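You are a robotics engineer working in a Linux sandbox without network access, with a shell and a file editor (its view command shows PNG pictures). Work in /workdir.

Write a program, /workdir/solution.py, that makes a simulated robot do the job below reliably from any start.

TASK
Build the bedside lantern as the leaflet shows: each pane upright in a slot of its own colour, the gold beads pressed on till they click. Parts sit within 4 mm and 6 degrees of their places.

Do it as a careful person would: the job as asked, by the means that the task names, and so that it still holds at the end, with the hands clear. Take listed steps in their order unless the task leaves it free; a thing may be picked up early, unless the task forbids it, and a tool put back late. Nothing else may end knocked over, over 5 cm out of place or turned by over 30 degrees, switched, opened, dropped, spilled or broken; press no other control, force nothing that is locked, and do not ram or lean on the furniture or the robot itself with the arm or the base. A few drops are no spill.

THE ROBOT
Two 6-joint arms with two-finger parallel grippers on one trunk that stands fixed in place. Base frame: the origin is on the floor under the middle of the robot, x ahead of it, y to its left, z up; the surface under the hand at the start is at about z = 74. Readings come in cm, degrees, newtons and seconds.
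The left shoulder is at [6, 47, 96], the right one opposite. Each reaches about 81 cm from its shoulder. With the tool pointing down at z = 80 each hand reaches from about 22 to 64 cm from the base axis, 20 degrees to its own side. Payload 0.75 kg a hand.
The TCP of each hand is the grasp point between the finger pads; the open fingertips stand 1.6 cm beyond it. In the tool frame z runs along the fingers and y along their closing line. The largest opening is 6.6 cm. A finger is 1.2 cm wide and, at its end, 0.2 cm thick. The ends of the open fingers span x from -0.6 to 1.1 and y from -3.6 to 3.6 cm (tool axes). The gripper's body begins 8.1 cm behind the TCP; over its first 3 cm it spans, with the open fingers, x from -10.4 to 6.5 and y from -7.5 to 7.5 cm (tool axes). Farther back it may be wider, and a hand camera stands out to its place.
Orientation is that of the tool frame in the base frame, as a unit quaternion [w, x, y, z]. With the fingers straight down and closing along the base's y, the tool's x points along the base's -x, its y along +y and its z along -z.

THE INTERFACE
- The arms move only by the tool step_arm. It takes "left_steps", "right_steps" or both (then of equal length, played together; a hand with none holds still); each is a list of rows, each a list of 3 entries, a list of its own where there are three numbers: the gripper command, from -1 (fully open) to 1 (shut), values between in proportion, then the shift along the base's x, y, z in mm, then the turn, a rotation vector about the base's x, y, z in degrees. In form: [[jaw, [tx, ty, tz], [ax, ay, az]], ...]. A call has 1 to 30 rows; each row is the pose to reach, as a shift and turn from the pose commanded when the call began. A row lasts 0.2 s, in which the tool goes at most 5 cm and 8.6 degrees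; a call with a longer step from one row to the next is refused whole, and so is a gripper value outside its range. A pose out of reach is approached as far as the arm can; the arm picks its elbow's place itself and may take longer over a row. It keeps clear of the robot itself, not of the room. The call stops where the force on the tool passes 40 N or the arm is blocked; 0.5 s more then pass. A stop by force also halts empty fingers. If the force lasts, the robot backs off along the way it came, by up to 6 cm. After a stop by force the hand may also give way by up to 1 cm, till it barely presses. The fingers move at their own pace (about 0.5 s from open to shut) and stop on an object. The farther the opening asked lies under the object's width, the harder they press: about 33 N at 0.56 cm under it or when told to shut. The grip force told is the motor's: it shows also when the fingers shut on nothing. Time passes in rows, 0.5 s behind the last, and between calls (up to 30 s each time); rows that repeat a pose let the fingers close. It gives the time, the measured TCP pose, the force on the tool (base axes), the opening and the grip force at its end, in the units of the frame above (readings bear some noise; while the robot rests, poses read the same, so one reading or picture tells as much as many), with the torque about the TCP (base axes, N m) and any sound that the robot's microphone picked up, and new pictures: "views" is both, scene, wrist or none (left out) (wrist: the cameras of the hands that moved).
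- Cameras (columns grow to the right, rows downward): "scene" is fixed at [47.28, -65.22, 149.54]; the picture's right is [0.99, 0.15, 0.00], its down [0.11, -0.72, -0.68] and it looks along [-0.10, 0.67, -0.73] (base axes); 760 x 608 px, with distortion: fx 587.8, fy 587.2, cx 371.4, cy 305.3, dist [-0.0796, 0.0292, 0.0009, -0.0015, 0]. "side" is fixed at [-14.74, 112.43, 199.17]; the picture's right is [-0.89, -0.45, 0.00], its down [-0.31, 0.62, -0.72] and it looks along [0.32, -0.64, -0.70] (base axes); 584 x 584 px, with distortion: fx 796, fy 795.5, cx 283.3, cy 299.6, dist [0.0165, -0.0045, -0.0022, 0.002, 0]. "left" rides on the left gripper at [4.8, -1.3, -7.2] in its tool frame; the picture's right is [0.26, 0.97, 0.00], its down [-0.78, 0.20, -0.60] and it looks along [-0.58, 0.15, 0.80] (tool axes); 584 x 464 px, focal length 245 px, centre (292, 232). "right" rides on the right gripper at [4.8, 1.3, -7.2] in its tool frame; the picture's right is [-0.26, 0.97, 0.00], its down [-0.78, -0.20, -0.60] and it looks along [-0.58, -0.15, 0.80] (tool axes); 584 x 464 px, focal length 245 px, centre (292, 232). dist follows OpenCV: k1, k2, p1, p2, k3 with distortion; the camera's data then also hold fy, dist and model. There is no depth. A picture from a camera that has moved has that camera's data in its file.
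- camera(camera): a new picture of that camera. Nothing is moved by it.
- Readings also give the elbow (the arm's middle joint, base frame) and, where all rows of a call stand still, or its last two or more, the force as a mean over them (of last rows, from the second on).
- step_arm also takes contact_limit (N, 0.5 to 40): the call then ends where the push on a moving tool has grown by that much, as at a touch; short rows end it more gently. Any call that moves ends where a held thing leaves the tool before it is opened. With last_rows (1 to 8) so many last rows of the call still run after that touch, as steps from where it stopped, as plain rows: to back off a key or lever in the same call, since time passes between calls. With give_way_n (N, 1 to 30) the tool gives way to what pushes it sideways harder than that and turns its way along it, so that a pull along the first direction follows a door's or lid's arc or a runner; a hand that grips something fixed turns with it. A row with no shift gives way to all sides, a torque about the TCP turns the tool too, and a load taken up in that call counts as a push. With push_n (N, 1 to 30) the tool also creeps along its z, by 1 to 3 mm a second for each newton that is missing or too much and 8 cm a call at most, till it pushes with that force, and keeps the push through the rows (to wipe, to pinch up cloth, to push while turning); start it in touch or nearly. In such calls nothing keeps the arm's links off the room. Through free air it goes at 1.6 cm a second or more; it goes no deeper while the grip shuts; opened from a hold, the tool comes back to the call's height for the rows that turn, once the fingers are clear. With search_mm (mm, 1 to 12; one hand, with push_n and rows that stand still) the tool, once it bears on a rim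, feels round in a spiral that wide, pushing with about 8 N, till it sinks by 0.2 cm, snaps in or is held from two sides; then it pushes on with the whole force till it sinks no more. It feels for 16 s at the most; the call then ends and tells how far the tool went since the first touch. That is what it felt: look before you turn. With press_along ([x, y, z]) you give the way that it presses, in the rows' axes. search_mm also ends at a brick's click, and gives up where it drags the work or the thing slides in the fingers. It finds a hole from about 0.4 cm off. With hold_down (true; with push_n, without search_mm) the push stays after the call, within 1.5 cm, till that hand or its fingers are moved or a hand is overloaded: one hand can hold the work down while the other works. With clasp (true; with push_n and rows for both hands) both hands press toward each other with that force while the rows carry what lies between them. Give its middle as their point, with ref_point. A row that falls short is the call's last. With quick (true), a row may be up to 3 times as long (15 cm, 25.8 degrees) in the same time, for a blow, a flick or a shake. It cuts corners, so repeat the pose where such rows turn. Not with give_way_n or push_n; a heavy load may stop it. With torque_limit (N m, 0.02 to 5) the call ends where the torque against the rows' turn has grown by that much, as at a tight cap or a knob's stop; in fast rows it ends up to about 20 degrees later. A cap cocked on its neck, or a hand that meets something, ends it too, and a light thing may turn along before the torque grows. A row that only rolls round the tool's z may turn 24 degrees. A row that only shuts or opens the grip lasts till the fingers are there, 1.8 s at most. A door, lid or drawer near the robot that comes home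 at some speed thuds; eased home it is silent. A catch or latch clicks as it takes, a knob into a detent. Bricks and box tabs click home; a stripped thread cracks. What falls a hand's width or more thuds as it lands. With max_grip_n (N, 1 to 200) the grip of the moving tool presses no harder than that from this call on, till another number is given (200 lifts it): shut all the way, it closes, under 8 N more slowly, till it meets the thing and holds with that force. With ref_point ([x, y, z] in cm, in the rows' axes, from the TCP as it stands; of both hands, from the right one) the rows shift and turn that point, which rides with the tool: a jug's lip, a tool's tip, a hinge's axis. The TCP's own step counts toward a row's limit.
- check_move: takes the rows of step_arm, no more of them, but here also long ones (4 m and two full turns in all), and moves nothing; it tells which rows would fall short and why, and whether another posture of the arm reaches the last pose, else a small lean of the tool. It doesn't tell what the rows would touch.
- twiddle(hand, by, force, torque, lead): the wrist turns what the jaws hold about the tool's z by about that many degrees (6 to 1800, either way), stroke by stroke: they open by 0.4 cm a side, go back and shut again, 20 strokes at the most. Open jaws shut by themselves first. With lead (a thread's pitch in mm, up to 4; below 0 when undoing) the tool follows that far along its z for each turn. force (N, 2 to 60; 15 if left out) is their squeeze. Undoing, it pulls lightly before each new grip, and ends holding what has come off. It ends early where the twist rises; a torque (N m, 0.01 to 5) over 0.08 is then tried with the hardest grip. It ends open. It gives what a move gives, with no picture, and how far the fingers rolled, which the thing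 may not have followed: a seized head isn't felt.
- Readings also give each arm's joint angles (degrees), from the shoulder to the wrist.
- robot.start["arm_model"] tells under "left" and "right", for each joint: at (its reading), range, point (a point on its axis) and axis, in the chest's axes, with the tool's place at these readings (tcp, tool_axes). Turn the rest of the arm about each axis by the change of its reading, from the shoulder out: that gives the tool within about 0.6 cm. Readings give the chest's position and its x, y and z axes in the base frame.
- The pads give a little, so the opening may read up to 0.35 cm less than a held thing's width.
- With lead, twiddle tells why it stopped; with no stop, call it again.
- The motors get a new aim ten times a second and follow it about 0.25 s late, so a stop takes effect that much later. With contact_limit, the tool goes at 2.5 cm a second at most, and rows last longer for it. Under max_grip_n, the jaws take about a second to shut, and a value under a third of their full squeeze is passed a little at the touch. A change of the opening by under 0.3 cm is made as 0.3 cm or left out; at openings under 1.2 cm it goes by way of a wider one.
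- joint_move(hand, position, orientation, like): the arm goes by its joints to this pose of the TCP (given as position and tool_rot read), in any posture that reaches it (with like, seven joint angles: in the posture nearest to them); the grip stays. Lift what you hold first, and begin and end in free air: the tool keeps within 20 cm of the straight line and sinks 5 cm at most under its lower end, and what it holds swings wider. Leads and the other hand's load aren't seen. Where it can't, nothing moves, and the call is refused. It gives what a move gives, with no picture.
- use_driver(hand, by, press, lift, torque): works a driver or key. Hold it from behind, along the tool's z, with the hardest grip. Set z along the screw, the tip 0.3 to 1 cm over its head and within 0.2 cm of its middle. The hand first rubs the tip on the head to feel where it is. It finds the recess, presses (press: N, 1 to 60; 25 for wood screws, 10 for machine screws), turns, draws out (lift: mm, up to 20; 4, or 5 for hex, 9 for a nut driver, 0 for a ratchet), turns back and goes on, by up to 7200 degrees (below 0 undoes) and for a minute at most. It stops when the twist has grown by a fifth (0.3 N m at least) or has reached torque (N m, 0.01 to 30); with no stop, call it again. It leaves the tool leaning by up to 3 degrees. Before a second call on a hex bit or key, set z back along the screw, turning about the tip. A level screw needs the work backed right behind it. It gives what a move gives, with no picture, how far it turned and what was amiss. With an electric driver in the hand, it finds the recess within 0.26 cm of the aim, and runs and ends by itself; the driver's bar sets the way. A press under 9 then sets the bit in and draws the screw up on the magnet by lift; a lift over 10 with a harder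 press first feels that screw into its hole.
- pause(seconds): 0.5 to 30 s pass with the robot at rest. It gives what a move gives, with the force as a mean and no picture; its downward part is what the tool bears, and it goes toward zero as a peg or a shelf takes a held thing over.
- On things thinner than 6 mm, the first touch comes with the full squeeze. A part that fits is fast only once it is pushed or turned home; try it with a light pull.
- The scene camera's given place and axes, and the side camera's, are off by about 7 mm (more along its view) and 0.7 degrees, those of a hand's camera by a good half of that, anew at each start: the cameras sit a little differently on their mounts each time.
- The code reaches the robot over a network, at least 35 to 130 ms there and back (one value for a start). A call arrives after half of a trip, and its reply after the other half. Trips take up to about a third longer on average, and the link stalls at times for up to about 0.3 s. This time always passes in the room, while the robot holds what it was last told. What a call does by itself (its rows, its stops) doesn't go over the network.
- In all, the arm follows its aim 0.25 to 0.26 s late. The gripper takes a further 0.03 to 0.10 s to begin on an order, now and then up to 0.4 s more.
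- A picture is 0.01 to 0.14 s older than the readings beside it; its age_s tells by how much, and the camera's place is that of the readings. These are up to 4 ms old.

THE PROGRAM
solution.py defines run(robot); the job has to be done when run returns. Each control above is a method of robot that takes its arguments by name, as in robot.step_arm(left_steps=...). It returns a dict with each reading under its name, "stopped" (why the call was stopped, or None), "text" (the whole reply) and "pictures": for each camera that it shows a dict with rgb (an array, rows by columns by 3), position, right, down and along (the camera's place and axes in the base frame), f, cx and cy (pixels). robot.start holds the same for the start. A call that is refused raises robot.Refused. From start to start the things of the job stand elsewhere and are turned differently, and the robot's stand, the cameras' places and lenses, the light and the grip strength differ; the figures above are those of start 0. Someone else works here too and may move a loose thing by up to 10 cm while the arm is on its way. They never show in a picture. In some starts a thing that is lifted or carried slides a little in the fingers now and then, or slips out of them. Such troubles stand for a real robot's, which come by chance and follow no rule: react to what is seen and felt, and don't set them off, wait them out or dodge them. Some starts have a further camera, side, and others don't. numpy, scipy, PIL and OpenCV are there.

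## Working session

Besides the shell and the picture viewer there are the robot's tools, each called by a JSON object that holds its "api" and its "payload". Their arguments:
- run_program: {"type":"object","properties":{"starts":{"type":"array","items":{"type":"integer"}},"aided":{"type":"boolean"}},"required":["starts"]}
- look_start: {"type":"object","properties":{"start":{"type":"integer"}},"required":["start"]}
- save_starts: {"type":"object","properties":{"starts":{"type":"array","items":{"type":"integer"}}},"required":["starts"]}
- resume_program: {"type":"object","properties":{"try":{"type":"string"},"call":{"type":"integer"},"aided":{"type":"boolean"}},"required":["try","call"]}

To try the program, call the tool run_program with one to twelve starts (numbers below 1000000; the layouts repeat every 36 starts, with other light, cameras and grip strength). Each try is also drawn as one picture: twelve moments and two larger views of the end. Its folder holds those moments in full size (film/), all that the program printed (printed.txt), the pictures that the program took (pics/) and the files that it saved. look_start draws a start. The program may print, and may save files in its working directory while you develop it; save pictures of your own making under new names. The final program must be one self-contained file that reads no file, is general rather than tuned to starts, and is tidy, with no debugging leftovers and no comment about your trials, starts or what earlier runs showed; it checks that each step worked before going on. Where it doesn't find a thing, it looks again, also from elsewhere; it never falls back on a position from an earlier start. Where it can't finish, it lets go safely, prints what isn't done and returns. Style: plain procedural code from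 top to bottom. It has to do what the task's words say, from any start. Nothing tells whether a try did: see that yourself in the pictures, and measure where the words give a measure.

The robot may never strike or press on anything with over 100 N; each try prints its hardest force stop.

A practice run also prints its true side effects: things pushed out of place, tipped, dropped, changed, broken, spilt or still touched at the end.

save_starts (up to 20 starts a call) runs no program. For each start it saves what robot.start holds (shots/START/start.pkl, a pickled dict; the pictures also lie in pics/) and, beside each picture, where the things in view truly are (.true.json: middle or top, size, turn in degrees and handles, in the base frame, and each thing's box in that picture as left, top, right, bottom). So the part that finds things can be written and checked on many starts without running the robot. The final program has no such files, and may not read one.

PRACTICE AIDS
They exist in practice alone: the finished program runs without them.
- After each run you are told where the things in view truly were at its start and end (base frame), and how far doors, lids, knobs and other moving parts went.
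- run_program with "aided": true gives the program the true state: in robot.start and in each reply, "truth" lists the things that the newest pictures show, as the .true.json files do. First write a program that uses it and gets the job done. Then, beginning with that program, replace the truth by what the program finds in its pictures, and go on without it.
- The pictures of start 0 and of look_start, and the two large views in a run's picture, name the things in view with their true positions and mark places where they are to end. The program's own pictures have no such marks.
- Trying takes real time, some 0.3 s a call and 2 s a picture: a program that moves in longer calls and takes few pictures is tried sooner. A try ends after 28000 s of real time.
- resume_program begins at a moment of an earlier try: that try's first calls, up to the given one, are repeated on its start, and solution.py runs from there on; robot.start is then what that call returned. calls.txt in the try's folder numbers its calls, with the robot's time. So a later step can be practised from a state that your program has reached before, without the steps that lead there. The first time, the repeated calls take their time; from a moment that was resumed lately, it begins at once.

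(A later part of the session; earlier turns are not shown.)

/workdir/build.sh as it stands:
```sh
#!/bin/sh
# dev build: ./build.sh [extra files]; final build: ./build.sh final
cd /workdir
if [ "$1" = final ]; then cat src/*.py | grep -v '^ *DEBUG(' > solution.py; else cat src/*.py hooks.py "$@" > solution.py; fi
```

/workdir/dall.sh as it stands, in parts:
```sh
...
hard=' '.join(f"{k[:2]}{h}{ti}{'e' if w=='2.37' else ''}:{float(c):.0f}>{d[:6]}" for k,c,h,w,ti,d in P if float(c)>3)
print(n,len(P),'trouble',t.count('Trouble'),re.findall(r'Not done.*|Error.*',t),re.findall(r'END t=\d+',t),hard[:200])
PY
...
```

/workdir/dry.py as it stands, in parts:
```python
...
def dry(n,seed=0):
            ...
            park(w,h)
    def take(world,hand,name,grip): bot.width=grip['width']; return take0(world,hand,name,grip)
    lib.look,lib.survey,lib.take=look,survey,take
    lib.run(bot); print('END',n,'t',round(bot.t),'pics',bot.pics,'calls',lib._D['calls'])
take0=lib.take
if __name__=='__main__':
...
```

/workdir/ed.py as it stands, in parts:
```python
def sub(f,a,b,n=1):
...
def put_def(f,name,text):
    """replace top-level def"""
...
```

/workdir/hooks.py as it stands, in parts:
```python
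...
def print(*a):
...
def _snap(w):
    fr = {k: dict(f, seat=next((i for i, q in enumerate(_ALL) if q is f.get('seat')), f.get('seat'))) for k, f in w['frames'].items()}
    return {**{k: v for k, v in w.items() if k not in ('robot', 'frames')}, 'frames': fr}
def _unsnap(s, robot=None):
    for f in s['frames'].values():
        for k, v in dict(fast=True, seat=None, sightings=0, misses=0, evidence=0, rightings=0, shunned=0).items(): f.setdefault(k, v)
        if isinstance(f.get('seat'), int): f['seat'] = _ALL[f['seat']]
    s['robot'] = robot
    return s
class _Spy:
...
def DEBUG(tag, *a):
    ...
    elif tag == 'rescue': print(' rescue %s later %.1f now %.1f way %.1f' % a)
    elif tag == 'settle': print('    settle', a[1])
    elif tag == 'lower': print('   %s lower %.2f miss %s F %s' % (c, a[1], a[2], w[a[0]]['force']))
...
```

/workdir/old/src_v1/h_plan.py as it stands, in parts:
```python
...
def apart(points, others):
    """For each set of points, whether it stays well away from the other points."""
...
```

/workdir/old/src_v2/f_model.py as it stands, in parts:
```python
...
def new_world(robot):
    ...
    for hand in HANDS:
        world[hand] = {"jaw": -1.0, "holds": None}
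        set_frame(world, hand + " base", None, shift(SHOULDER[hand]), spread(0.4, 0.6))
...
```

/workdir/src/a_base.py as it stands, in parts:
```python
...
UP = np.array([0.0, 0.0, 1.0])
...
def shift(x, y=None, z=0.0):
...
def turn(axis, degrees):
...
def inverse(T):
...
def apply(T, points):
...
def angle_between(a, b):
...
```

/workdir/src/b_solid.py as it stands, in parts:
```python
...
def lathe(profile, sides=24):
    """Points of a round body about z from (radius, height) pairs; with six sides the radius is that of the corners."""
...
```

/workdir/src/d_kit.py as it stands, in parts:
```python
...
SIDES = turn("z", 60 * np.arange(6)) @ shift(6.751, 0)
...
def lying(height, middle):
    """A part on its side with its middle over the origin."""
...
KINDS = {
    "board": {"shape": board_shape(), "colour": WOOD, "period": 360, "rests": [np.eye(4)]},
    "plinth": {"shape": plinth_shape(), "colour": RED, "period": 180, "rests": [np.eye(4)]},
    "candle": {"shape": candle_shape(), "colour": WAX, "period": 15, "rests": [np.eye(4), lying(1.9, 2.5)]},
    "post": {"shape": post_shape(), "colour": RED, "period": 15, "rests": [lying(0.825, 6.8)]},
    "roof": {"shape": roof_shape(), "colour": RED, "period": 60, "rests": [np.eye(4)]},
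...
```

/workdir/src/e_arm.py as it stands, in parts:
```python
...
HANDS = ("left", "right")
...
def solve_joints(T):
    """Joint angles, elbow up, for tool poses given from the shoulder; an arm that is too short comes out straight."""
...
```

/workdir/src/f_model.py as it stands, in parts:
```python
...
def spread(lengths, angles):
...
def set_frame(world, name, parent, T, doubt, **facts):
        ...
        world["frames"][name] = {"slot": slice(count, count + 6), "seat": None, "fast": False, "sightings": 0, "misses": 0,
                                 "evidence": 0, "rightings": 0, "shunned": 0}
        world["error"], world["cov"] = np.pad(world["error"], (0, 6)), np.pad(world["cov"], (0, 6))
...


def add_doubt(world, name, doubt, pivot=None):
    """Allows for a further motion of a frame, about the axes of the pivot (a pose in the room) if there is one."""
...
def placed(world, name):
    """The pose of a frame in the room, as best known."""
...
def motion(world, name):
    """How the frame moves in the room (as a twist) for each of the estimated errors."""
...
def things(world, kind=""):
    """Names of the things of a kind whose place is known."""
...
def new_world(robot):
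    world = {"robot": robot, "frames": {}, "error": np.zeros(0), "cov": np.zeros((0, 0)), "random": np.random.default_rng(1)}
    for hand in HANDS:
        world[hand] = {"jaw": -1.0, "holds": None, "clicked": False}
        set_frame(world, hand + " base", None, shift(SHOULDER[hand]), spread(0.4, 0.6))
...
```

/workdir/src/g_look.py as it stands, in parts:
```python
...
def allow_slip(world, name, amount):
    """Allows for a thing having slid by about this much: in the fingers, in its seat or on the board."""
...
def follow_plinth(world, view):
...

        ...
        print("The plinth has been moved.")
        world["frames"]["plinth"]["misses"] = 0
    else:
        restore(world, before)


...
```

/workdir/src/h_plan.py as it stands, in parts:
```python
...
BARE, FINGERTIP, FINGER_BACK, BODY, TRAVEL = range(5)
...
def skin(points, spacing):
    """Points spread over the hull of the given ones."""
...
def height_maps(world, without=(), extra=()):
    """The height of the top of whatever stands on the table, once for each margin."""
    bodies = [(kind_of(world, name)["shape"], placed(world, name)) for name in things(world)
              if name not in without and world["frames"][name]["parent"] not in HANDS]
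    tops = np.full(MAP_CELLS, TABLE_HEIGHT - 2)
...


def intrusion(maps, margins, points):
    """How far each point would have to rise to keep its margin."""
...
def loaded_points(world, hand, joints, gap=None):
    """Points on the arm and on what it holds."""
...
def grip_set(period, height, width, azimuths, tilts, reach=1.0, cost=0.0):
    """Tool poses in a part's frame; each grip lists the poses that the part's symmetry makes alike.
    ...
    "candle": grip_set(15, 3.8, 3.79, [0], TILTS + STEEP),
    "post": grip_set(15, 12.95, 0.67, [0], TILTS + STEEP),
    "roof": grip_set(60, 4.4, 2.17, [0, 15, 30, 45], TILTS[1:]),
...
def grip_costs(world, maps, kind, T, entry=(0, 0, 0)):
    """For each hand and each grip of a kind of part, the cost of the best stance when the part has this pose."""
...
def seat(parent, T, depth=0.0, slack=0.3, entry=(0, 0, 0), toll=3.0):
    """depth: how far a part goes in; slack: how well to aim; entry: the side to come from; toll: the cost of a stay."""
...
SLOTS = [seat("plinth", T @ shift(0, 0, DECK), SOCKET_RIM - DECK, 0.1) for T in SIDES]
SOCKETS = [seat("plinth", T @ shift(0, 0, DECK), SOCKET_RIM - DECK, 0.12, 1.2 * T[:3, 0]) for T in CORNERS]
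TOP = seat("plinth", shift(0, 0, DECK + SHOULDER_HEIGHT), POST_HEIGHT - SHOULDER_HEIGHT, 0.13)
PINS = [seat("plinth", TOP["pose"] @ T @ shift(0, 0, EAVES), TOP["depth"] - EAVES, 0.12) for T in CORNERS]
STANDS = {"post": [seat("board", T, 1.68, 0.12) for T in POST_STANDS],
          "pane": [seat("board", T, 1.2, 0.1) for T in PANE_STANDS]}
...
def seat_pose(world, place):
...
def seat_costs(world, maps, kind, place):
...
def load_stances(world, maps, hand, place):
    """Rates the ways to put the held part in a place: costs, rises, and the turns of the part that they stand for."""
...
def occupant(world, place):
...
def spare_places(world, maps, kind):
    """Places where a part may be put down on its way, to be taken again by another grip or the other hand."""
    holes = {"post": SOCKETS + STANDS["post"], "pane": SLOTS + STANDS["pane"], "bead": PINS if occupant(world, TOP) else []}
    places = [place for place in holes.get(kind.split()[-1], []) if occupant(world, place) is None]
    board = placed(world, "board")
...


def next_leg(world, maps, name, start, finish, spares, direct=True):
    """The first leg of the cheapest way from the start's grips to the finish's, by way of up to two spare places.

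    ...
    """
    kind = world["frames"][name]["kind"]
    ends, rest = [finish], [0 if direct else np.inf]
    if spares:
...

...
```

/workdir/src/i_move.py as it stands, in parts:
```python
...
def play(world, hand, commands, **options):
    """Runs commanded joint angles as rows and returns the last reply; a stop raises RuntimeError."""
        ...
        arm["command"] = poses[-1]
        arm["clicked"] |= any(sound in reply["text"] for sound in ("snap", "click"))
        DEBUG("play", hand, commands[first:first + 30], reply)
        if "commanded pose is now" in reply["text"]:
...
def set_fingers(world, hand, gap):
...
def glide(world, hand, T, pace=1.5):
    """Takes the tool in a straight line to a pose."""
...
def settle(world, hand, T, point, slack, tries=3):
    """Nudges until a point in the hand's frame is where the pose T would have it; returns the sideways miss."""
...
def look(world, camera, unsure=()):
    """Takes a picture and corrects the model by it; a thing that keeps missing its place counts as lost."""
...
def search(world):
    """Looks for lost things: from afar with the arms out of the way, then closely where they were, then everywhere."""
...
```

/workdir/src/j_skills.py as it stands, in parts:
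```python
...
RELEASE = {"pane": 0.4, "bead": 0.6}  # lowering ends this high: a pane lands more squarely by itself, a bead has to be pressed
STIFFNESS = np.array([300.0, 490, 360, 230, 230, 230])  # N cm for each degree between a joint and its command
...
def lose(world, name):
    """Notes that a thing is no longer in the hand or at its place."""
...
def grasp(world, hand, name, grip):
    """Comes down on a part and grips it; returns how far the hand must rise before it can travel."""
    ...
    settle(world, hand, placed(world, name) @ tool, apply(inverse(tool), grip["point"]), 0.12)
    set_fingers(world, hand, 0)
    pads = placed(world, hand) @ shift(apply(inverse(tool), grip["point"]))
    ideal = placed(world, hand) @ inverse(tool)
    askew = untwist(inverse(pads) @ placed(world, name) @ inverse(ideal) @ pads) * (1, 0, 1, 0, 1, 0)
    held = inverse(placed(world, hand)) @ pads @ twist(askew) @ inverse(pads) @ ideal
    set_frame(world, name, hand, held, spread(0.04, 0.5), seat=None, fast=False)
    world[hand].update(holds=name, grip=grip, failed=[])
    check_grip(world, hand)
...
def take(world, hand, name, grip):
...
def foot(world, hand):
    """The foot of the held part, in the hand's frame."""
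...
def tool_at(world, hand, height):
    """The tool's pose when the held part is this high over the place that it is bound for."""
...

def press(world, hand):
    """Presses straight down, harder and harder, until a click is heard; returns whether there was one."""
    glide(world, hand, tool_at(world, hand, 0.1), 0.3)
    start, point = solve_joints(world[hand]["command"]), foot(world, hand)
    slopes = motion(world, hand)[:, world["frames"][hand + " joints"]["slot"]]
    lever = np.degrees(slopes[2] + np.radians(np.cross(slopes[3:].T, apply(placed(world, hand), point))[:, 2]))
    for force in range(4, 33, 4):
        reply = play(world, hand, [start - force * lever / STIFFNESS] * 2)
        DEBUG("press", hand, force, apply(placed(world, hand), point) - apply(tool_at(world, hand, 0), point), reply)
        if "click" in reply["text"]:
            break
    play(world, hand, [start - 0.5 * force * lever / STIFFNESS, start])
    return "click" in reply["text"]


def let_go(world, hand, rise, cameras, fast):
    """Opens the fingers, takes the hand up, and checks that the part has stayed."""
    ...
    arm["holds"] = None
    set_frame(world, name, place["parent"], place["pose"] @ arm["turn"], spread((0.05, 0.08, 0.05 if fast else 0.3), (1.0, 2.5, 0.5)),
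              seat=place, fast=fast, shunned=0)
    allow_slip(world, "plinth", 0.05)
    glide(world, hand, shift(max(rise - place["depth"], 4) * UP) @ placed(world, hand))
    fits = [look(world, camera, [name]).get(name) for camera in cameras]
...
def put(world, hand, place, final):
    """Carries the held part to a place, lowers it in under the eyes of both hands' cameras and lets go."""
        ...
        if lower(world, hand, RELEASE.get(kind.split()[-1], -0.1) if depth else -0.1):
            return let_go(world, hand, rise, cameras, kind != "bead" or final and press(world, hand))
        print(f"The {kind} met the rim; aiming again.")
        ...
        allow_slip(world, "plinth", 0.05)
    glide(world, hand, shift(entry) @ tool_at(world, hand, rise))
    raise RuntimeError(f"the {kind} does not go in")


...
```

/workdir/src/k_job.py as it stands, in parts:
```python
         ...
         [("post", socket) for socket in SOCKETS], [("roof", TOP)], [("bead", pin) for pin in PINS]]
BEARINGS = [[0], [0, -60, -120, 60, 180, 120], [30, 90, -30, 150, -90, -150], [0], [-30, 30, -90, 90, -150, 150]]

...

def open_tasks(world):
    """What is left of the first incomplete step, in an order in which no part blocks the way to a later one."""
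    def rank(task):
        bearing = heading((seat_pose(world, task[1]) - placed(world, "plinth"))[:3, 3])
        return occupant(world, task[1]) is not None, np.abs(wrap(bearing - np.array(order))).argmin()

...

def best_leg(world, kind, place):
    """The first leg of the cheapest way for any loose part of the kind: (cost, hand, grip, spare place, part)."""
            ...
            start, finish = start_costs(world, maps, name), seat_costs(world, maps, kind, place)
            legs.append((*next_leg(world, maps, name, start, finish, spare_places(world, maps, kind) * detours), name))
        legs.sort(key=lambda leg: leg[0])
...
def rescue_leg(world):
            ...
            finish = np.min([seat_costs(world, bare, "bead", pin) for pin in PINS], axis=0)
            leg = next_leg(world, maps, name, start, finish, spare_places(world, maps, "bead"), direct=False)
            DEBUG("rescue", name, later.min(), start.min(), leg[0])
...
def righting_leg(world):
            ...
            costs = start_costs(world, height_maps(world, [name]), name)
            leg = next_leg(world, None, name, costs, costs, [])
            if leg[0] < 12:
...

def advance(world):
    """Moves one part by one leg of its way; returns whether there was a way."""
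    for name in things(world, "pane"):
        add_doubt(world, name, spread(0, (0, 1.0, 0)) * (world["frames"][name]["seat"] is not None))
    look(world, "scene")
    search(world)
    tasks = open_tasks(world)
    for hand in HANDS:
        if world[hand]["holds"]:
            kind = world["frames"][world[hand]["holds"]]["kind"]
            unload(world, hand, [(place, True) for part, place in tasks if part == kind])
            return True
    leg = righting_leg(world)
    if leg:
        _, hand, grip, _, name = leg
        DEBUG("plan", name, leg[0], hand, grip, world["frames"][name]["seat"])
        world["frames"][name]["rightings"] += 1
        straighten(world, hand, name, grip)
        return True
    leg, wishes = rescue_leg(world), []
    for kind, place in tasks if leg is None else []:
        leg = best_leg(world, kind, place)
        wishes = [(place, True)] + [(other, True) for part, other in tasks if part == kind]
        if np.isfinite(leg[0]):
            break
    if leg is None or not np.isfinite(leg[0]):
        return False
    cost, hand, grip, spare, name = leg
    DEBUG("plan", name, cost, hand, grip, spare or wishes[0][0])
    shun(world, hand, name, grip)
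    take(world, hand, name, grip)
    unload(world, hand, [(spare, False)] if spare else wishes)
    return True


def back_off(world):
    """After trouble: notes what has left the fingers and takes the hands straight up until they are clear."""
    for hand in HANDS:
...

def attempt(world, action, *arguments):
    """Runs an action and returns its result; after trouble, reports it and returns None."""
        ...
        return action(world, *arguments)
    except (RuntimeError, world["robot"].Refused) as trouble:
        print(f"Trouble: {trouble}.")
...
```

```bash
cd /workdir && export OMP_NUM_THREADS=1 OPENBLAS_NUM_THREADS=1; cat > tmp.py <<'E'
from ed import *
s=open('src/k_job.py').read()
i=s.index('BEARINGS'); j=s.index('\n',i); s=s[:i]+s[j+1:]; open('src/k_job.py','w').write(s)
put_def('k_job.py','open_tasks','''
def open_tasks(world):
    """What is left of the first incomplete step."""
    return next(filter(None, ([task for task in step if not is_done(world, *task)] for step in STEPS)), [])
''')
sub('k_job.py','def best_leg(','''def ordered(world, tasks):
    """The tasks in an order in which no part blocks the way to a later one, found by taking the finished step apart."""
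    parts = {kind: loose_parts(world, kind) for kind, _ in tasks}
    starts = {kind: np.min([start_costs(world, height_maps(world, [name]), name) for name in names], axis=0)
              for kind, names in parts.items() if names}
    earlier, later = [task for task in tasks if task[0] in starts], []

    def cost(k):
        kind, place = earlier[k]
        built = [(KINDS[part]["shape"], seat_pose(world, other)) for part, other in earlier if other is not place]
        maps = height_maps(world, sum(parts.values(), []), built)
        spares = [other for _, other in later if kind != "bead"]
        return next_leg(world, maps, kind, starts[kind], seat_costs(world, maps, kind, place), spares)[0]

    while earlier:
        later.insert(0, earlier.pop(min(range(len(earlier)), key=cost)))
    return later


def best_leg(''')
sub('h_plan.py','def next_leg(world, maps, name,','def next_leg(world, maps, kind,')
sub('h_plan.py','''    kind = world["frames"][name]["kind"]
    ends, rest''','''    ends, rest''')
sub('k_job.py','next_leg(world, maps, name, start, finish, spare_places(world, maps, kind)','next_leg(world, maps, kind, start, finish, spare_places(world, maps, kind)')
sub('k_job.py','next_leg(world, maps, name, start, finish, spare_places(world, maps, "bead")','next_leg(world, maps, "bead", start, finish, spare_places(world, maps, "bead")')
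sub('k_job.py','next_leg(world, None, name, costs','next_leg(world, None, frame["kind"], costs')
put_def('k_job.py','unload','''
def unload(world, hand):
    """Puts the held part where it is bound for or, if its grip does not allow that, in a spare place."""
    arm, maps = world[hand], height_maps(world)
    kind = world["frames"][arm["holds"]]["kind"]

    def cost(place):
        return load_stances(world, maps, hand, place)[0].min() + place["toll"]

    for place, final in [arm["goal"]] + [(place, False) for place in sorted(spare_places(world, maps, kind), key=cost)]:
        failures = sum(np.allclose(place["pose"], T) for T in arm["tried"])
        if failures < 2 and occupant(world, place) is None and np.isfinite(cost(place)):
            arm["tried"].append(place["pose"])
            return put(world, hand, place, final)
    raise RuntimeError(f"there is nowhere to put the {kind}")
''')
sub('j_skills.py','grip=grip, failed=[])','grip=grip, tried=[])')
put_def('k_job.py','advance','''
def advance(world):
    """Moves one part by one leg of its way; returns whether there was a way."""
    for name in things(world, "pane"):
        add_doubt(world, name, spread(0, (0, 1.0, 0)) * (world["frames"][name]["seat"] is not None))
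    look(world, "scene")
    search(world)
    for hand in HANDS:
        if world[hand]["holds"]:
            unload(world, hand)
            return True
    leg = righting_leg(world)
    if leg:
        _, hand, grip, _, name = leg
        DEBUG("plan", name, leg[0], hand, grip, world["frames"][name]["seat"])
        world["frames"][name]["rightings"] += 1
        world[hand]["goal"] = world["frames"][name]["seat"], True
        straighten(world, hand, name, grip)
        return True
    leg, tasks = rescue_leg(world), open_tasks(world)
    if {id(place) for _, place in tasks} != {id(place) for kind, place in world["order"] if not is_done(world, kind, place)}:
        world["order"] = ordered(world, tasks)
    for kind, place in world["order"] if leg is None else []:
        if not is_done(world, kind, place):
            leg = best_leg(world, kind, place)
            if np.isfinite(leg[0]):
                break
    if leg is None or not np.isfinite(leg[0]):
        return False
    cost, hand, grip, spare, name = leg
    world[hand]["goal"] = (spare, False) if spare else (place, True)
    DEBUG("plan", name, cost, hand, grip, world[hand]["goal"][0])
    shun(world, hand, name, grip)
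    take(world, hand, name, grip)
    unload(world, hand)
    return True
''')
sub('f_model.py','''"cov": np.zeros((0, 0)), "random": np.random.default_rng(1)}''','''"cov": np.zeros((0, 0)), "order": [],
             "random": np.random.default_rng(1)}''')
sub('g_look.py','''        world["frames"]["plinth"]["misses"] = 0
''','''        world["frames"]["plinth"]["misses"], world["order"] = 0, []
''')
sub('j_skills.py','kind != "bead" or final and press(world, hand))','final and (kind != "bead" or press(world, hand)))')
sub('j_skills.py','''spread((0.05, 0.08, 0.05 if fast else 0.3), (1.0, 2.5, 0.5)),''','''spread((0.05, 0.08, 0.07), (1.0, 2.5, 0.5)),''')
put_def('j_skills.py','press','''
def press(world, hand):
    """Presses straight down, harder and harder, until a click is heard; returns whether there was one."""
    glide(world, hand, tool_at(world, hand, 0.1), 0.3)
    start, point, force = solve_joints(world[hand]["command"]), foot(world, hand), 0
    slopes = motion(world, hand)[:, world["frames"][hand + " joints"]["slot"]]
    lever = np.degrees(slopes[2] + np.radians(np.cross(slopes[3:].T, apply(placed(world, hand), point))[:, 2]))
    while not world[hand]["clicked"] and force < 30:
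        force += 3
        play(world, hand, [start - force * lever / STIFFNESS] * 2)
        DEBUG("press", hand, force, apply(placed(world, hand), point) - apply(tool_at(world, hand, 0), point))
    play(world, hand, [start - 0.5 * force * lever / STIFFNESS, start])
    return world[hand]["clicked"]
''')
sub('j_skills.py','''    set_fingers(world, hand, 0)
    pads''','''    set_fingers(world, hand, 0)
    world[hand]["clicked"] = False
    pads''')
sub('./hooks.py',"**{k: v for k, v in w.items() if k not in ('robot', 'frames')}, 'frames': fr}","**{k: v for k, v in w.items() if k not in ('robot', 'frames')}, 'frames': fr, 'order': []}")
sub('./hooks.py',"    s['robot'] = robot\n","    s['robot'] = robot; s['order'] = []\n    for h in HANDS:\n        s[h].setdefault('clicked', False)\n        if 'goal' in s[h]: s[h]['goal'] = (next((q for q in _ALL if q['parent'] == s[h]['goal'][0]['parent'] and np.allclose(q['pose'], s[h]['goal'][0]['pose'])), s[h]['goal'][0]), s[h]['goal'][1])\n")
E
python3 tmp.py; cat > tmp.py <<'E'
from why import *
w=built(50,0,'none'); maps=height_maps(w)
for yaw in (0,90,180):
    print(grip_costs(w,maps,'blue pane',shift(45,22,74.6)@shift(-1,0)@turn('z',yaw)@lying(.26,5.8))[:,18:].round(1))
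E
python3 tmp.py; time sh dall.sh 7 26 35 10 16 23
```

```text
[[inf inf inf inf inf 1.3 1.5 1.8]
 [inf inf inf inf inf inf inf inf]]
[[inf inf inf inf inf inf inf inf]
 [inf inf inf inf inf inf inf inf]]
[[inf inf inf inf inf inf inf inf]
 [inf inf inf inf inf inf inf inf]]
7 24 trouble 0 [] ['END t=900'] pal45:7>slot3 par68:3>slot0 pal30:4>slot2 bel105:3>pin1 bel-117e:7>spare[ ber-117e:8>spare[
26 26 trouble 0 ['Not done: bead.'] ['END t=996'] pal52:12>slot1 par45:8>slot3 par60:5>slot5 pal52:7>slot1 par68:3>slot0 pal52:7>slot1 pal52:5>slot1 por68:19>socket por30:6>socket bel-180e:7>spare[
35 27 trouble 0 ['Not done: bead.'] ['END t=1024'] pal52:10>slot2 par45:6>slot3 par68:3>slot0 pal45:13>slot2 par45:9>slot3 par60:6>slot1 pal52:5>slot2 pal52:7>slot2 pal52:7>slot2 por75:5>socket bel-180e:7>spare[
10 22 trouble 0 [] ['END t=877'] pal45:4>slot1 pal30:3>slot2 ber-60:18>pin4 ber-75:18>pin3
16 24 trouble 0 [] ['END t=914'] bel-180e:8>spare[ por45:3>socket por15:3>stand0 ber60:4>pin2 ber-90:3>pin0 ber-117e:7>spare[
23 20 trouble 0 [] ['END t=815'] ber-60:5>pin5 bel68:4>pin4
real	1m36.880s
user	2m58.083s
sys	0m0.778s
```

```bash
cd /workdir && export OMP_NUM_THREADS=1 OPENBLAS_NUM_THREADS=1; ./build.sh; for n in 26 35; do grep "plan bead\|rescue\|found. bead\|STEP bead" /tmp/dry/$n.txt | cut -c1-90 | tail -19; done; cat > tmp.py <<'E'
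from why import *
for xy in ((62.2,-7.3),(61.5,-7),(60,-1),(61,10)):
    w=built(*xy); maps=height_maps(w); print(xy)
    for k in range(6):
        c=seat_costs(w,maps,'bead',PINS[k]); print(k,' | '.join(''.join('  .' if not np.isfinite(x) else '%3d'%min(x,99) for x in r[:19]) for r in c))
E
python3 tmp.py | head -14
```

```text
    found? bead 0 scene 0.79 0.76/20 [44.92 10.78 75.47]
    found? bead 1 scene 0.71 0.75/18 [48.08  0.2  75.47]
    found? bead 2 scene 0.84 0.65/19 [43.45  2.88 75.47]
    found? bead 3 scene 0.82 0.70/16 [ 52.04 -20.29  75.47]
    found? bead 4 scene 0.79 0.57/16 [ 54.14 -26.82  75.48]
    found? bead 5 scene 0.83 0.76/19 [39.72  5.65 74.88]
#381 t=780 cpu=19 STEP bead pin0
 plan bead 4 cost 2.37 right width 1.75 tilt -75 -> pin3
#399 t=814 cpu=23 STEP bead pin0
 plan bead 3 cost 2.51 right width 1.75 tilt -90 -> pin2
#418 t=851 cpu=26 STEP bead pin0
 plan bead 0 cost 1.59 left width 1.75 tilt 68 -> pin5
#438 t=888 cpu=28 STEP bead pin0
 plan bead 2 cost 1.46 left width 1.75 tilt -60 -> pin1
#459 t=931 cpu=29 STEP bead pin0
 plan bead 5 cost 6.61 left width 2.37 tilt -180 -> spare[-17.  34.   1.]
#473 t=958 cpu=31 STEP bead pin0
 plan bead 5 cost 0.31 left width 1.75 tilt 52 -> pin0
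#490 t=985 cpu=32 STEP bead pin4
    found? bead 0 scene 0.72 0.58/20 [42.68 30.54 75.47]
    found? bead 1 scene 0.92 0.57/17 [49.48  7.93 75.48]
    found? bead 2 scene 0.86 0.66/19 [44.52 23.66 75.47]
    found? bead 3 right 0.76 0.70/19 [ 46.4  -10.62  75.47]
    found? bead 4 side  0.87 0.74/15 [ 56.13 -28.13  75.47]
#401 t=827 cpu=20 STEP bead pin0
 plan bead 4 cost 0.99 right width 1.75 tilt 60 -> pin5
#420 t=862 cpu=24 STEP bead pin0
 plan bead 5 cost 0.97 right width 1.75 tilt 68 -> pin4
#438 t=894 cpu=27 STEP bead pin0
 plan bead 0 cost 1.29 left width 1.75 tilt 68 -> pin3
#457 t=926 cpu=29 STEP bead pin0
 plan bead 2 cost 1.79 left width 1.75 tilt -75 -> pin2
#475 t=956 cpu=30 STEP bead pin0
 plan bead 1 cost 6.67 left width 2.37 tilt -180 -> spare[-19.  32.   1.]
#489 t=985 cpu=32 STEP bead pin0
 plan bead 1 cost 0.28 left width 1.75 tilt 52 -> pin1
#506 t=1013 cpu=33 STEP bead pin0
(62.2, -7.3)
0   .  .  .  .  .  .  .  .  .  .  .  .  .  .  .  .  .  .  . |   .  .  .  .  .  .  .  .  .  .  .  .  .  .  .  .  .  .  .
1   0  2  .  .  .  .  .  1  0  0  0  .  2  1  1  1  .  .  . |   2  3  .  .  .  .  .  .  0  0  2  .  .  .  .  .  .  .  .
2   0  1  .  .  .  .  .  0  0  0  0  .  2  1  1  2  3  .  . |   0  0  1  .  .  .  0  0  0  0  0  .  1  1  1  1  .  .  .
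3   2  .  .  .  .  .  .  .  .  1  1  .  .  3  1  .  .  .  . |   0  0  0  1  .  0  0  0  0  0  0  . 18  1  0  2  .  .  .
4   .  .  .  .  .  .  .  .  .  .  .  .  .  .  .  .  .  .  . |   0  0  0  .  .  .  0  0  0  0  0  .  1  1  1  1 19  .  .
5   .  .  .  .  .  .  .  .  .  .  .  .  .  .  .  .  .  .  . |   2  2  .  .  .  .  .  0  0  0  3  .  .  .  .  .  .  .  .
(61.5, -7)
0   .  .  .  .  .  .  .  .  .  .  .  .  .  .  .  .  .  .  . |   .  .  .  .  .  .  .  .  .  .  .  .  .  .  .  .  .  .  .
1   0  2  .  .  .  .  .  0  0  0  0  .  1  1  1  1  .  .  . |   2  3  .  .  .  .  .  .  0  0  2  .  .  .  .  .  .  .  .
2   0  0  .  .  .  .  .  0  0  0  0  .  2  1  1  1 19  .  . |   0  0  1  .  .  .  0  0  0  0  0  .  1  1  0  1  .  .  .
3   1  .  .  .  .  .  .  .  .  1  1  .  .  3  1  .  .  .  . |   0  0  0  1  .  0  0  0  0  0  0  . 18  1  0  2  .  .  .
4   .  .  .  .  .  .  .  .  .  .  .  .  .  .  .  .  .  .  . |   0  0  0  .  .  .  0  0  0  0  0  .  1  1  0  1 19  .  .
5   .  .  .  .  .  .  .  .  .  .  .  .  .  .  .  .  .  .  . |   2  1  .  .  .  .  .  0  0  0  3  .  .  .  3  .  .  .  .
```

```bash
cd /workdir && export OMP_NUM_THREADS=1 OPENBLAS_NUM_THREADS=1; cat > tmp.py <<'E'
from ed import *
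sub('h_plan.py','''    holes = {"post": SOCKETS + STANDS["post"], "pane": SLOTS + STANDS["pane"], "bead": PINS if occupant(world, TOP) else []}
''','''    holes = {"post": SOCKETS + STANDS["post"], "pane": SLOTS + STANDS["pane"]}
''')
sub('h_plan.py','''    "post": grip_set(15, 12.95''','''    "plinth": [{**grip, "tools": corner @ grip["tools"], "point": apply(corner, grip["point"])}
               for corner in CORNERS for grip in grip_set(15, 3.2, 1.87, [0], (0, 15, 30, 45))],
    "post": grip_set(15, 12.95''')
sub('h_plan.py','''              if name not in without and world''','''              if (name == "plinth" or name not in without) and world''')
sub('h_plan.py','''    """The height of the top of whatever stands on the table, once for each margin."""''','''    """The height of the top of whatever stands on the table, once for each margin; the plinth is never left out."""''')
sub('f_model.py','"evidence": 0, "rightings": 0, "shunned": 0}','"evidence": 0, "clicked": False, "mendings": 0, "shunned": 0}')
sub('f_model.py','{"jaw": -1.0, "holds": None, "clicked": False}','{"jaw": -1.0, "holds": None}')
sub('i_move.py','''        arm["clicked"] |= any(sound in reply["text"] for sound in ("snap", "click"))
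''','''        if arm["holds"] and any(sound in reply["text"] for sound in ("snap", "click")):
            world["frames"][arm["holds"]]["clicked"] = True
''')
sub('j_skills.py','''    world[hand]["clicked"] = False
''','')
sub('j_skills.py','seat=None, fast=False)','seat=None, fast=False, clicked=False)')
sub('j_skills.py','''until a click is heard; returns whether there was one."""''','''until a click is heard."""''')
sub('j_skills.py','while not world[hand]["clicked"] and','while not world["frames"][world[hand]["holds"]]["clicked"] and')
sub('j_skills.py','''    return world[hand]["clicked"]
''','')
sub('j_skills.py','''            return let_go(world, hand, rise, cameras, final and (kind != "bead" or press(world, hand)))
''','''            if kind == "bead" and final:
                press(world, hand)
            return let_go(world, hand, rise, cameras, final)
''')
sub('j_skills.py','''    glide(world, hand, shift(entry) @ tool_at(world, hand, rise))
''','''    glide(world, hand, shift(entry) @ tool_at(world, hand, rise))
    world["frames"][name]["evidence"] = 0
''')
put_def('j_skills.py','straighten','''
def mend(world, hand, name, grip):
    """Takes hold of a part in its seat, and presses it again if it is a bead or lets it down upright if it is a pane."""
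    frame = world["frames"][name]
    world[hand].update(place=frame["seat"], turn=inverse(frame["seat"]["pose"]) @ frame["pose"])
    rise = grasp(world, hand, name, grip)
    try:
        if frame["kind"] == "bead":
            press(world, hand)
        else:
            glide(world, hand, tool_at(world, hand, RELEASE["pane"]), 0.3)
            settle(world, hand, tool_at(world, hand, RELEASE["pane"]), np.zeros(3), 0.12)
    finally:
        let_go(world, hand, rise, [hand], True)


def drag_plinth(world, hand, grip, by):
    """Slides the plinth over the board, holding it by a socket."""
    rise = grasp(world, hand, "plinth", grip)
    try:
        glide(world, hand, shift(by) @ placed(world, hand), 0.4)
    finally:
        world[hand].update(place=seat("board", inverse(placed(world, "board")) @ placed(world, "plinth")), turn=np.eye(4))
        let_go(world, hand, rise, [hand], False, 0.4)
''')
sub('j_skills.py','''def let_go(world, hand, rise, cameras, fast):''','''def let_go(world, hand, rise, cameras, fast, plinth_slip=0.05):''')
sub('j_skills.py','''    allow_slip(world, "plinth", 0.05)
    glide(world, hand, shift(max''','''    allow_slip(world, "plinth", plinth_slip)
    glide(world, hand, shift(max''')
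put_def('k_job.py','righting_leg','''
def is_flawed(world, name):
    """Whether a part that was put in for good is a pane that leans or a bead that has not clicked."""
    frame = world["frames"][name]
    lean = angle_between(placed(world, name)[:3, 2], placed(world, "plinth")[:3, 2])
    return frame["fast"] and (not frame["clicked"] if frame["kind"] == "bead" else "pane" in frame["kind"] and lean > 3.2)


def mend_a_part(world):
    """Mends a flawed part if there is one within reach; returns whether there was."""
    for name in things(world):
        frame = world["frames"][name]
        if is_flawed(world, name) and frame["mendings"] < 3:
            costs = start_costs(world, height_maps(world, [name]), name)
            cost, hand, grip, _ = next_leg(world, None, frame["kind"], costs, costs, [])
            if cost < 12:
                DEBUG("plan", name, cost, hand, grip, frame["seat"])
                frame["mendings"] += 1
                mend(world, hand, name, grip)
                return True
    return False


def worst_pin(world, plinth):
    """The cost of the pin that will be hardest to reach if the plinth stands like this."""
    maps = height_maps(world, things(world), [(KINDS["roof"]["shape"], plinth @ TOP["pose"])])
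    return max(grip_costs(world, maps, "bead", plinth @ pin["pose"]).min() for pin in PINS)


def draw_plinth_nearer(world):
    """Slides the plinth by up to 4 cm if otherwise a pin would be out of reach; returns whether it did."""
    plinth = placed(world, "plinth")
    riders = [name for name in things(world) if world["frames"][name]["parent"] == "plinth"]
    if len(riders) > 1 or np.linalg.norm(world["frames"]["plinth"].get("judged", 0) - plinth[:3, 3]) < 1:
        return False
    world["frames"]["plinth"]["judged"] = plinth[:3, 3]
    best, maps = (worst_pin(world, plinth), None), height_maps(world, riders)
    rim = apply(plinth, skin(lathe([(9.75, 0.3), (9.75, 0.4)], 6), 0.5))
    for by in apply(turn("z", np.arange(120, 241, 20)), [(2.5, 0, 0), (4, 0, 0)]).reshape(-1, 3) if best[0] > 3 else []:
        swept = rim + np.linspace(0.3, 1.1, 5)[:, None, None] * by
        is_beyond = np.max(apply(inverse(plinth), swept) @ SIDES[:, :3, 0].T, axis=-1) > 9
        if intrusion(maps, FINGERTIP, swept[is_beyond]).max() < 0:
            best = min(best, (worst_pin(world, shift(by) @ plinth) + 1, by), key=lambda option: option[0])
    if best[1] is None:
        return False
    cost, hand, grip, _ = next_leg(world, maps, "plinth", start_costs(world, height_maps(world), "plinth"),
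                                   grip_costs(world, height_maps(world), "plinth", plinth), [])
    DEBUG("drag", best, cost)
    world["frames"]["plinth"]["judged"] = plinth[:3, 3] + best[1]
    if np.isfinite(cost):
        drag_plinth(world, hand, grip, best[1])
    return True
''')
sub('k_job.py','''    leg = righting_leg(world)
    if leg:
        _, hand, grip, _, name = leg
        DEBUG("plan", name, leg[0], hand, grip, world["frames"][name]["seat"])
        world["frames"][name]["rightings"] += 1
        world[hand]["goal"] = world["frames"][name]["seat"], True
        straighten(world, hand, name, grip)
        return True
''','''    if draw_plinth_nearer(world) or mend_a_part(world):
        return True
''')
sub('k_job.py','''    for hand in HANDS:
        attempt(world, park, hand)
    left_over = [kind for step in STEPS for kind, place in step if not is_done(world, kind, place)]
''','''    for hand in HANDS:
        if world[hand]["holds"]:
            attempt(world, abandon, hand)
        attempt(world, park, hand)
    left_over = [kind for step in STEPS for kind, place in step
                 if not is_done(world, kind, place) or is_flawed(world, occupant(world, place))]
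''')
sub('k_job.py','def attempt(','''def abandon(world, hand):
    """Gets rid of a load at the end: in a spare place if it can, else on whatever is under it."""
    name = world[hand]["holds"]
    world[hand]["tried"] = [world[hand]["goal"][0]["pose"]] * 2
    attempt(world, unload, hand)
    if world[hand]["holds"]:
        depth = intrusion(height_maps(world), BARE, loaded_points(world, hand, world[hand]["joints"])).max()
        attempt(world, glide, hand, shift(min(depth + 0.2, 0) * UP) @ placed(world, hand))
        set_fingers(world, hand, world[hand]["grip"]["opening"])
        lose(world, name)
        back_off(world)


def attempt(''')
sub('k_job.py','except (RuntimeError, world["robot"].Refused)','except (RuntimeError, ValueError, world["robot"].Refused)')
sub('./hooks.py',"evidence=0, rightings=0,","evidence=0, mendings=0, clicked=False,")
sub('./hooks.py',"    elif tag == 'settle':","    elif tag == 'drag': print(' drag', *a)\n    elif tag == 'settle':")
sub('./dry.py',"""    def take(world,hand,name,grip): bot.width=grip['width']; return take0(world,hand,name,grip)
    lib.look,lib.survey,lib.take=look,survey,take""","""    def grasp(world,hand,name,grip): bot.width=grip['width']; return take0(world,hand,name,grip)
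    lib.look,lib.survey,lib.grasp=look,survey,grasp""")
sub('./dry.py',"take0=lib.take","take0=lib.grasp")
sub('./dall.sh',"hard[:200])","hard[:150],re.findall(r'drag (.*)',t))")
E
python3 tmp.py; time sh dall.sh 7 26 35 10 16 23 21 12 | sed 's/np.float64//g; s/array//g'
```

```text
7 24 trouble 0 [] ['END t=900'] pal45:7>slot3 par68:3>slot0 pal30:4>slot2 bel105:3>pin1 bel-117e:7>spare[ ber-117e:8>spare[ []
26 30 trouble 0 [] ['END t=1103'] pal45:6>slot1 pal52:6>slot1 pal52:5>slot1 pal52:5>slot1 bel60:7>spare[ ber-180e:7>spare[ ber-180e:7>spare[ bel-180e:7>spare[ ber-180e:8>spare[ bel-117 ['((2.161700735093925), ([-3.76, -1.37,  0.  ])) 0.44111833488716906']
35 25 trouble 0 [] ['END t=964'] pal45:7>slot1 pal45:4>slot2 pal45:5>slot2 pal68:4>slot3 por75:4>socket bel-180e:7>spare[ ber-117e:8>spare[ ['((2.2199440243581283), ([-3.06,  2.57,  0.  ])) 0.261308706801547']
10 22 trouble 0 [] ['END t=877'] pal45:4>slot1 pal30:3>slot2 ber-60:18>pin4 ber-75:18>pin3 []
16 24 trouble 0 [] ['END t=914'] bel-180e:8>spare[ por45:3>socket por15:3>stand0 ber60:4>pin2 ber-90:3>pin0 ber-117e:7>spare[ []
23 20 trouble 0 [] ['END t=815'] ber-60:5>pin5 bel68:4>pin4 []
21 23 trouble 0 [] ['END t=896'] pal45:5>slot1 pal30:4>slot2 ber-117e:8>spare[ []
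12 23 trouble 0 [] ['END t=902'] pal45:4>slot1 pal30:3>slot2 bel120:9>spare[ []
real	1m59.028s
user	3m32.332s
sys	0m1.016s
```

```bash
cd /workdir && ./build.sh; grep "plan\|rescue" /tmp/dry/26.txt | grep -i "bead" | cut -c1-80 | head -24
```

```text
 plan bead 0 cost 6.68 left width 1.75 tilt 60 -> spare[-18.  14.   0.]
 plan bead 0 cost 1.65 right width 1.75 tilt 52 -> pin4
 plan bead 4 cost 6.89 right width 2.37 tilt -180 -> spare[ -7. -37.   1.]
 plan bead 4 cost 0.59 right width 1.75 tilt 52 -> pin3
 plan bead 2 cost 7.00 right width 2.37 tilt -180 -> spare[ -7. -37.   1.]
 plan bead 2 cost 0.61 right width 1.75 tilt 52 -> pin2
 plan bead 5 cost 7.01 left width 2.37 tilt -180 -> spare[-17.  34.   1.]
 plan bead 5 cost 0.71 left width 1.75 tilt 60 -> pin5
 plan bead 3 cost 7.81 right width 2.37 tilt -180 -> spare[ -7. -37.   1.]
 plan bead 3 cost 0.59 right width 1.75 tilt 52 -> pin1
 plan bead 1 cost 8.08 left width 2.37 tilt -117 -> spare[-17.  14.   1.]
 plan bead 1 cost 0.30 left width 1.75 tilt 45 -> pin0
```

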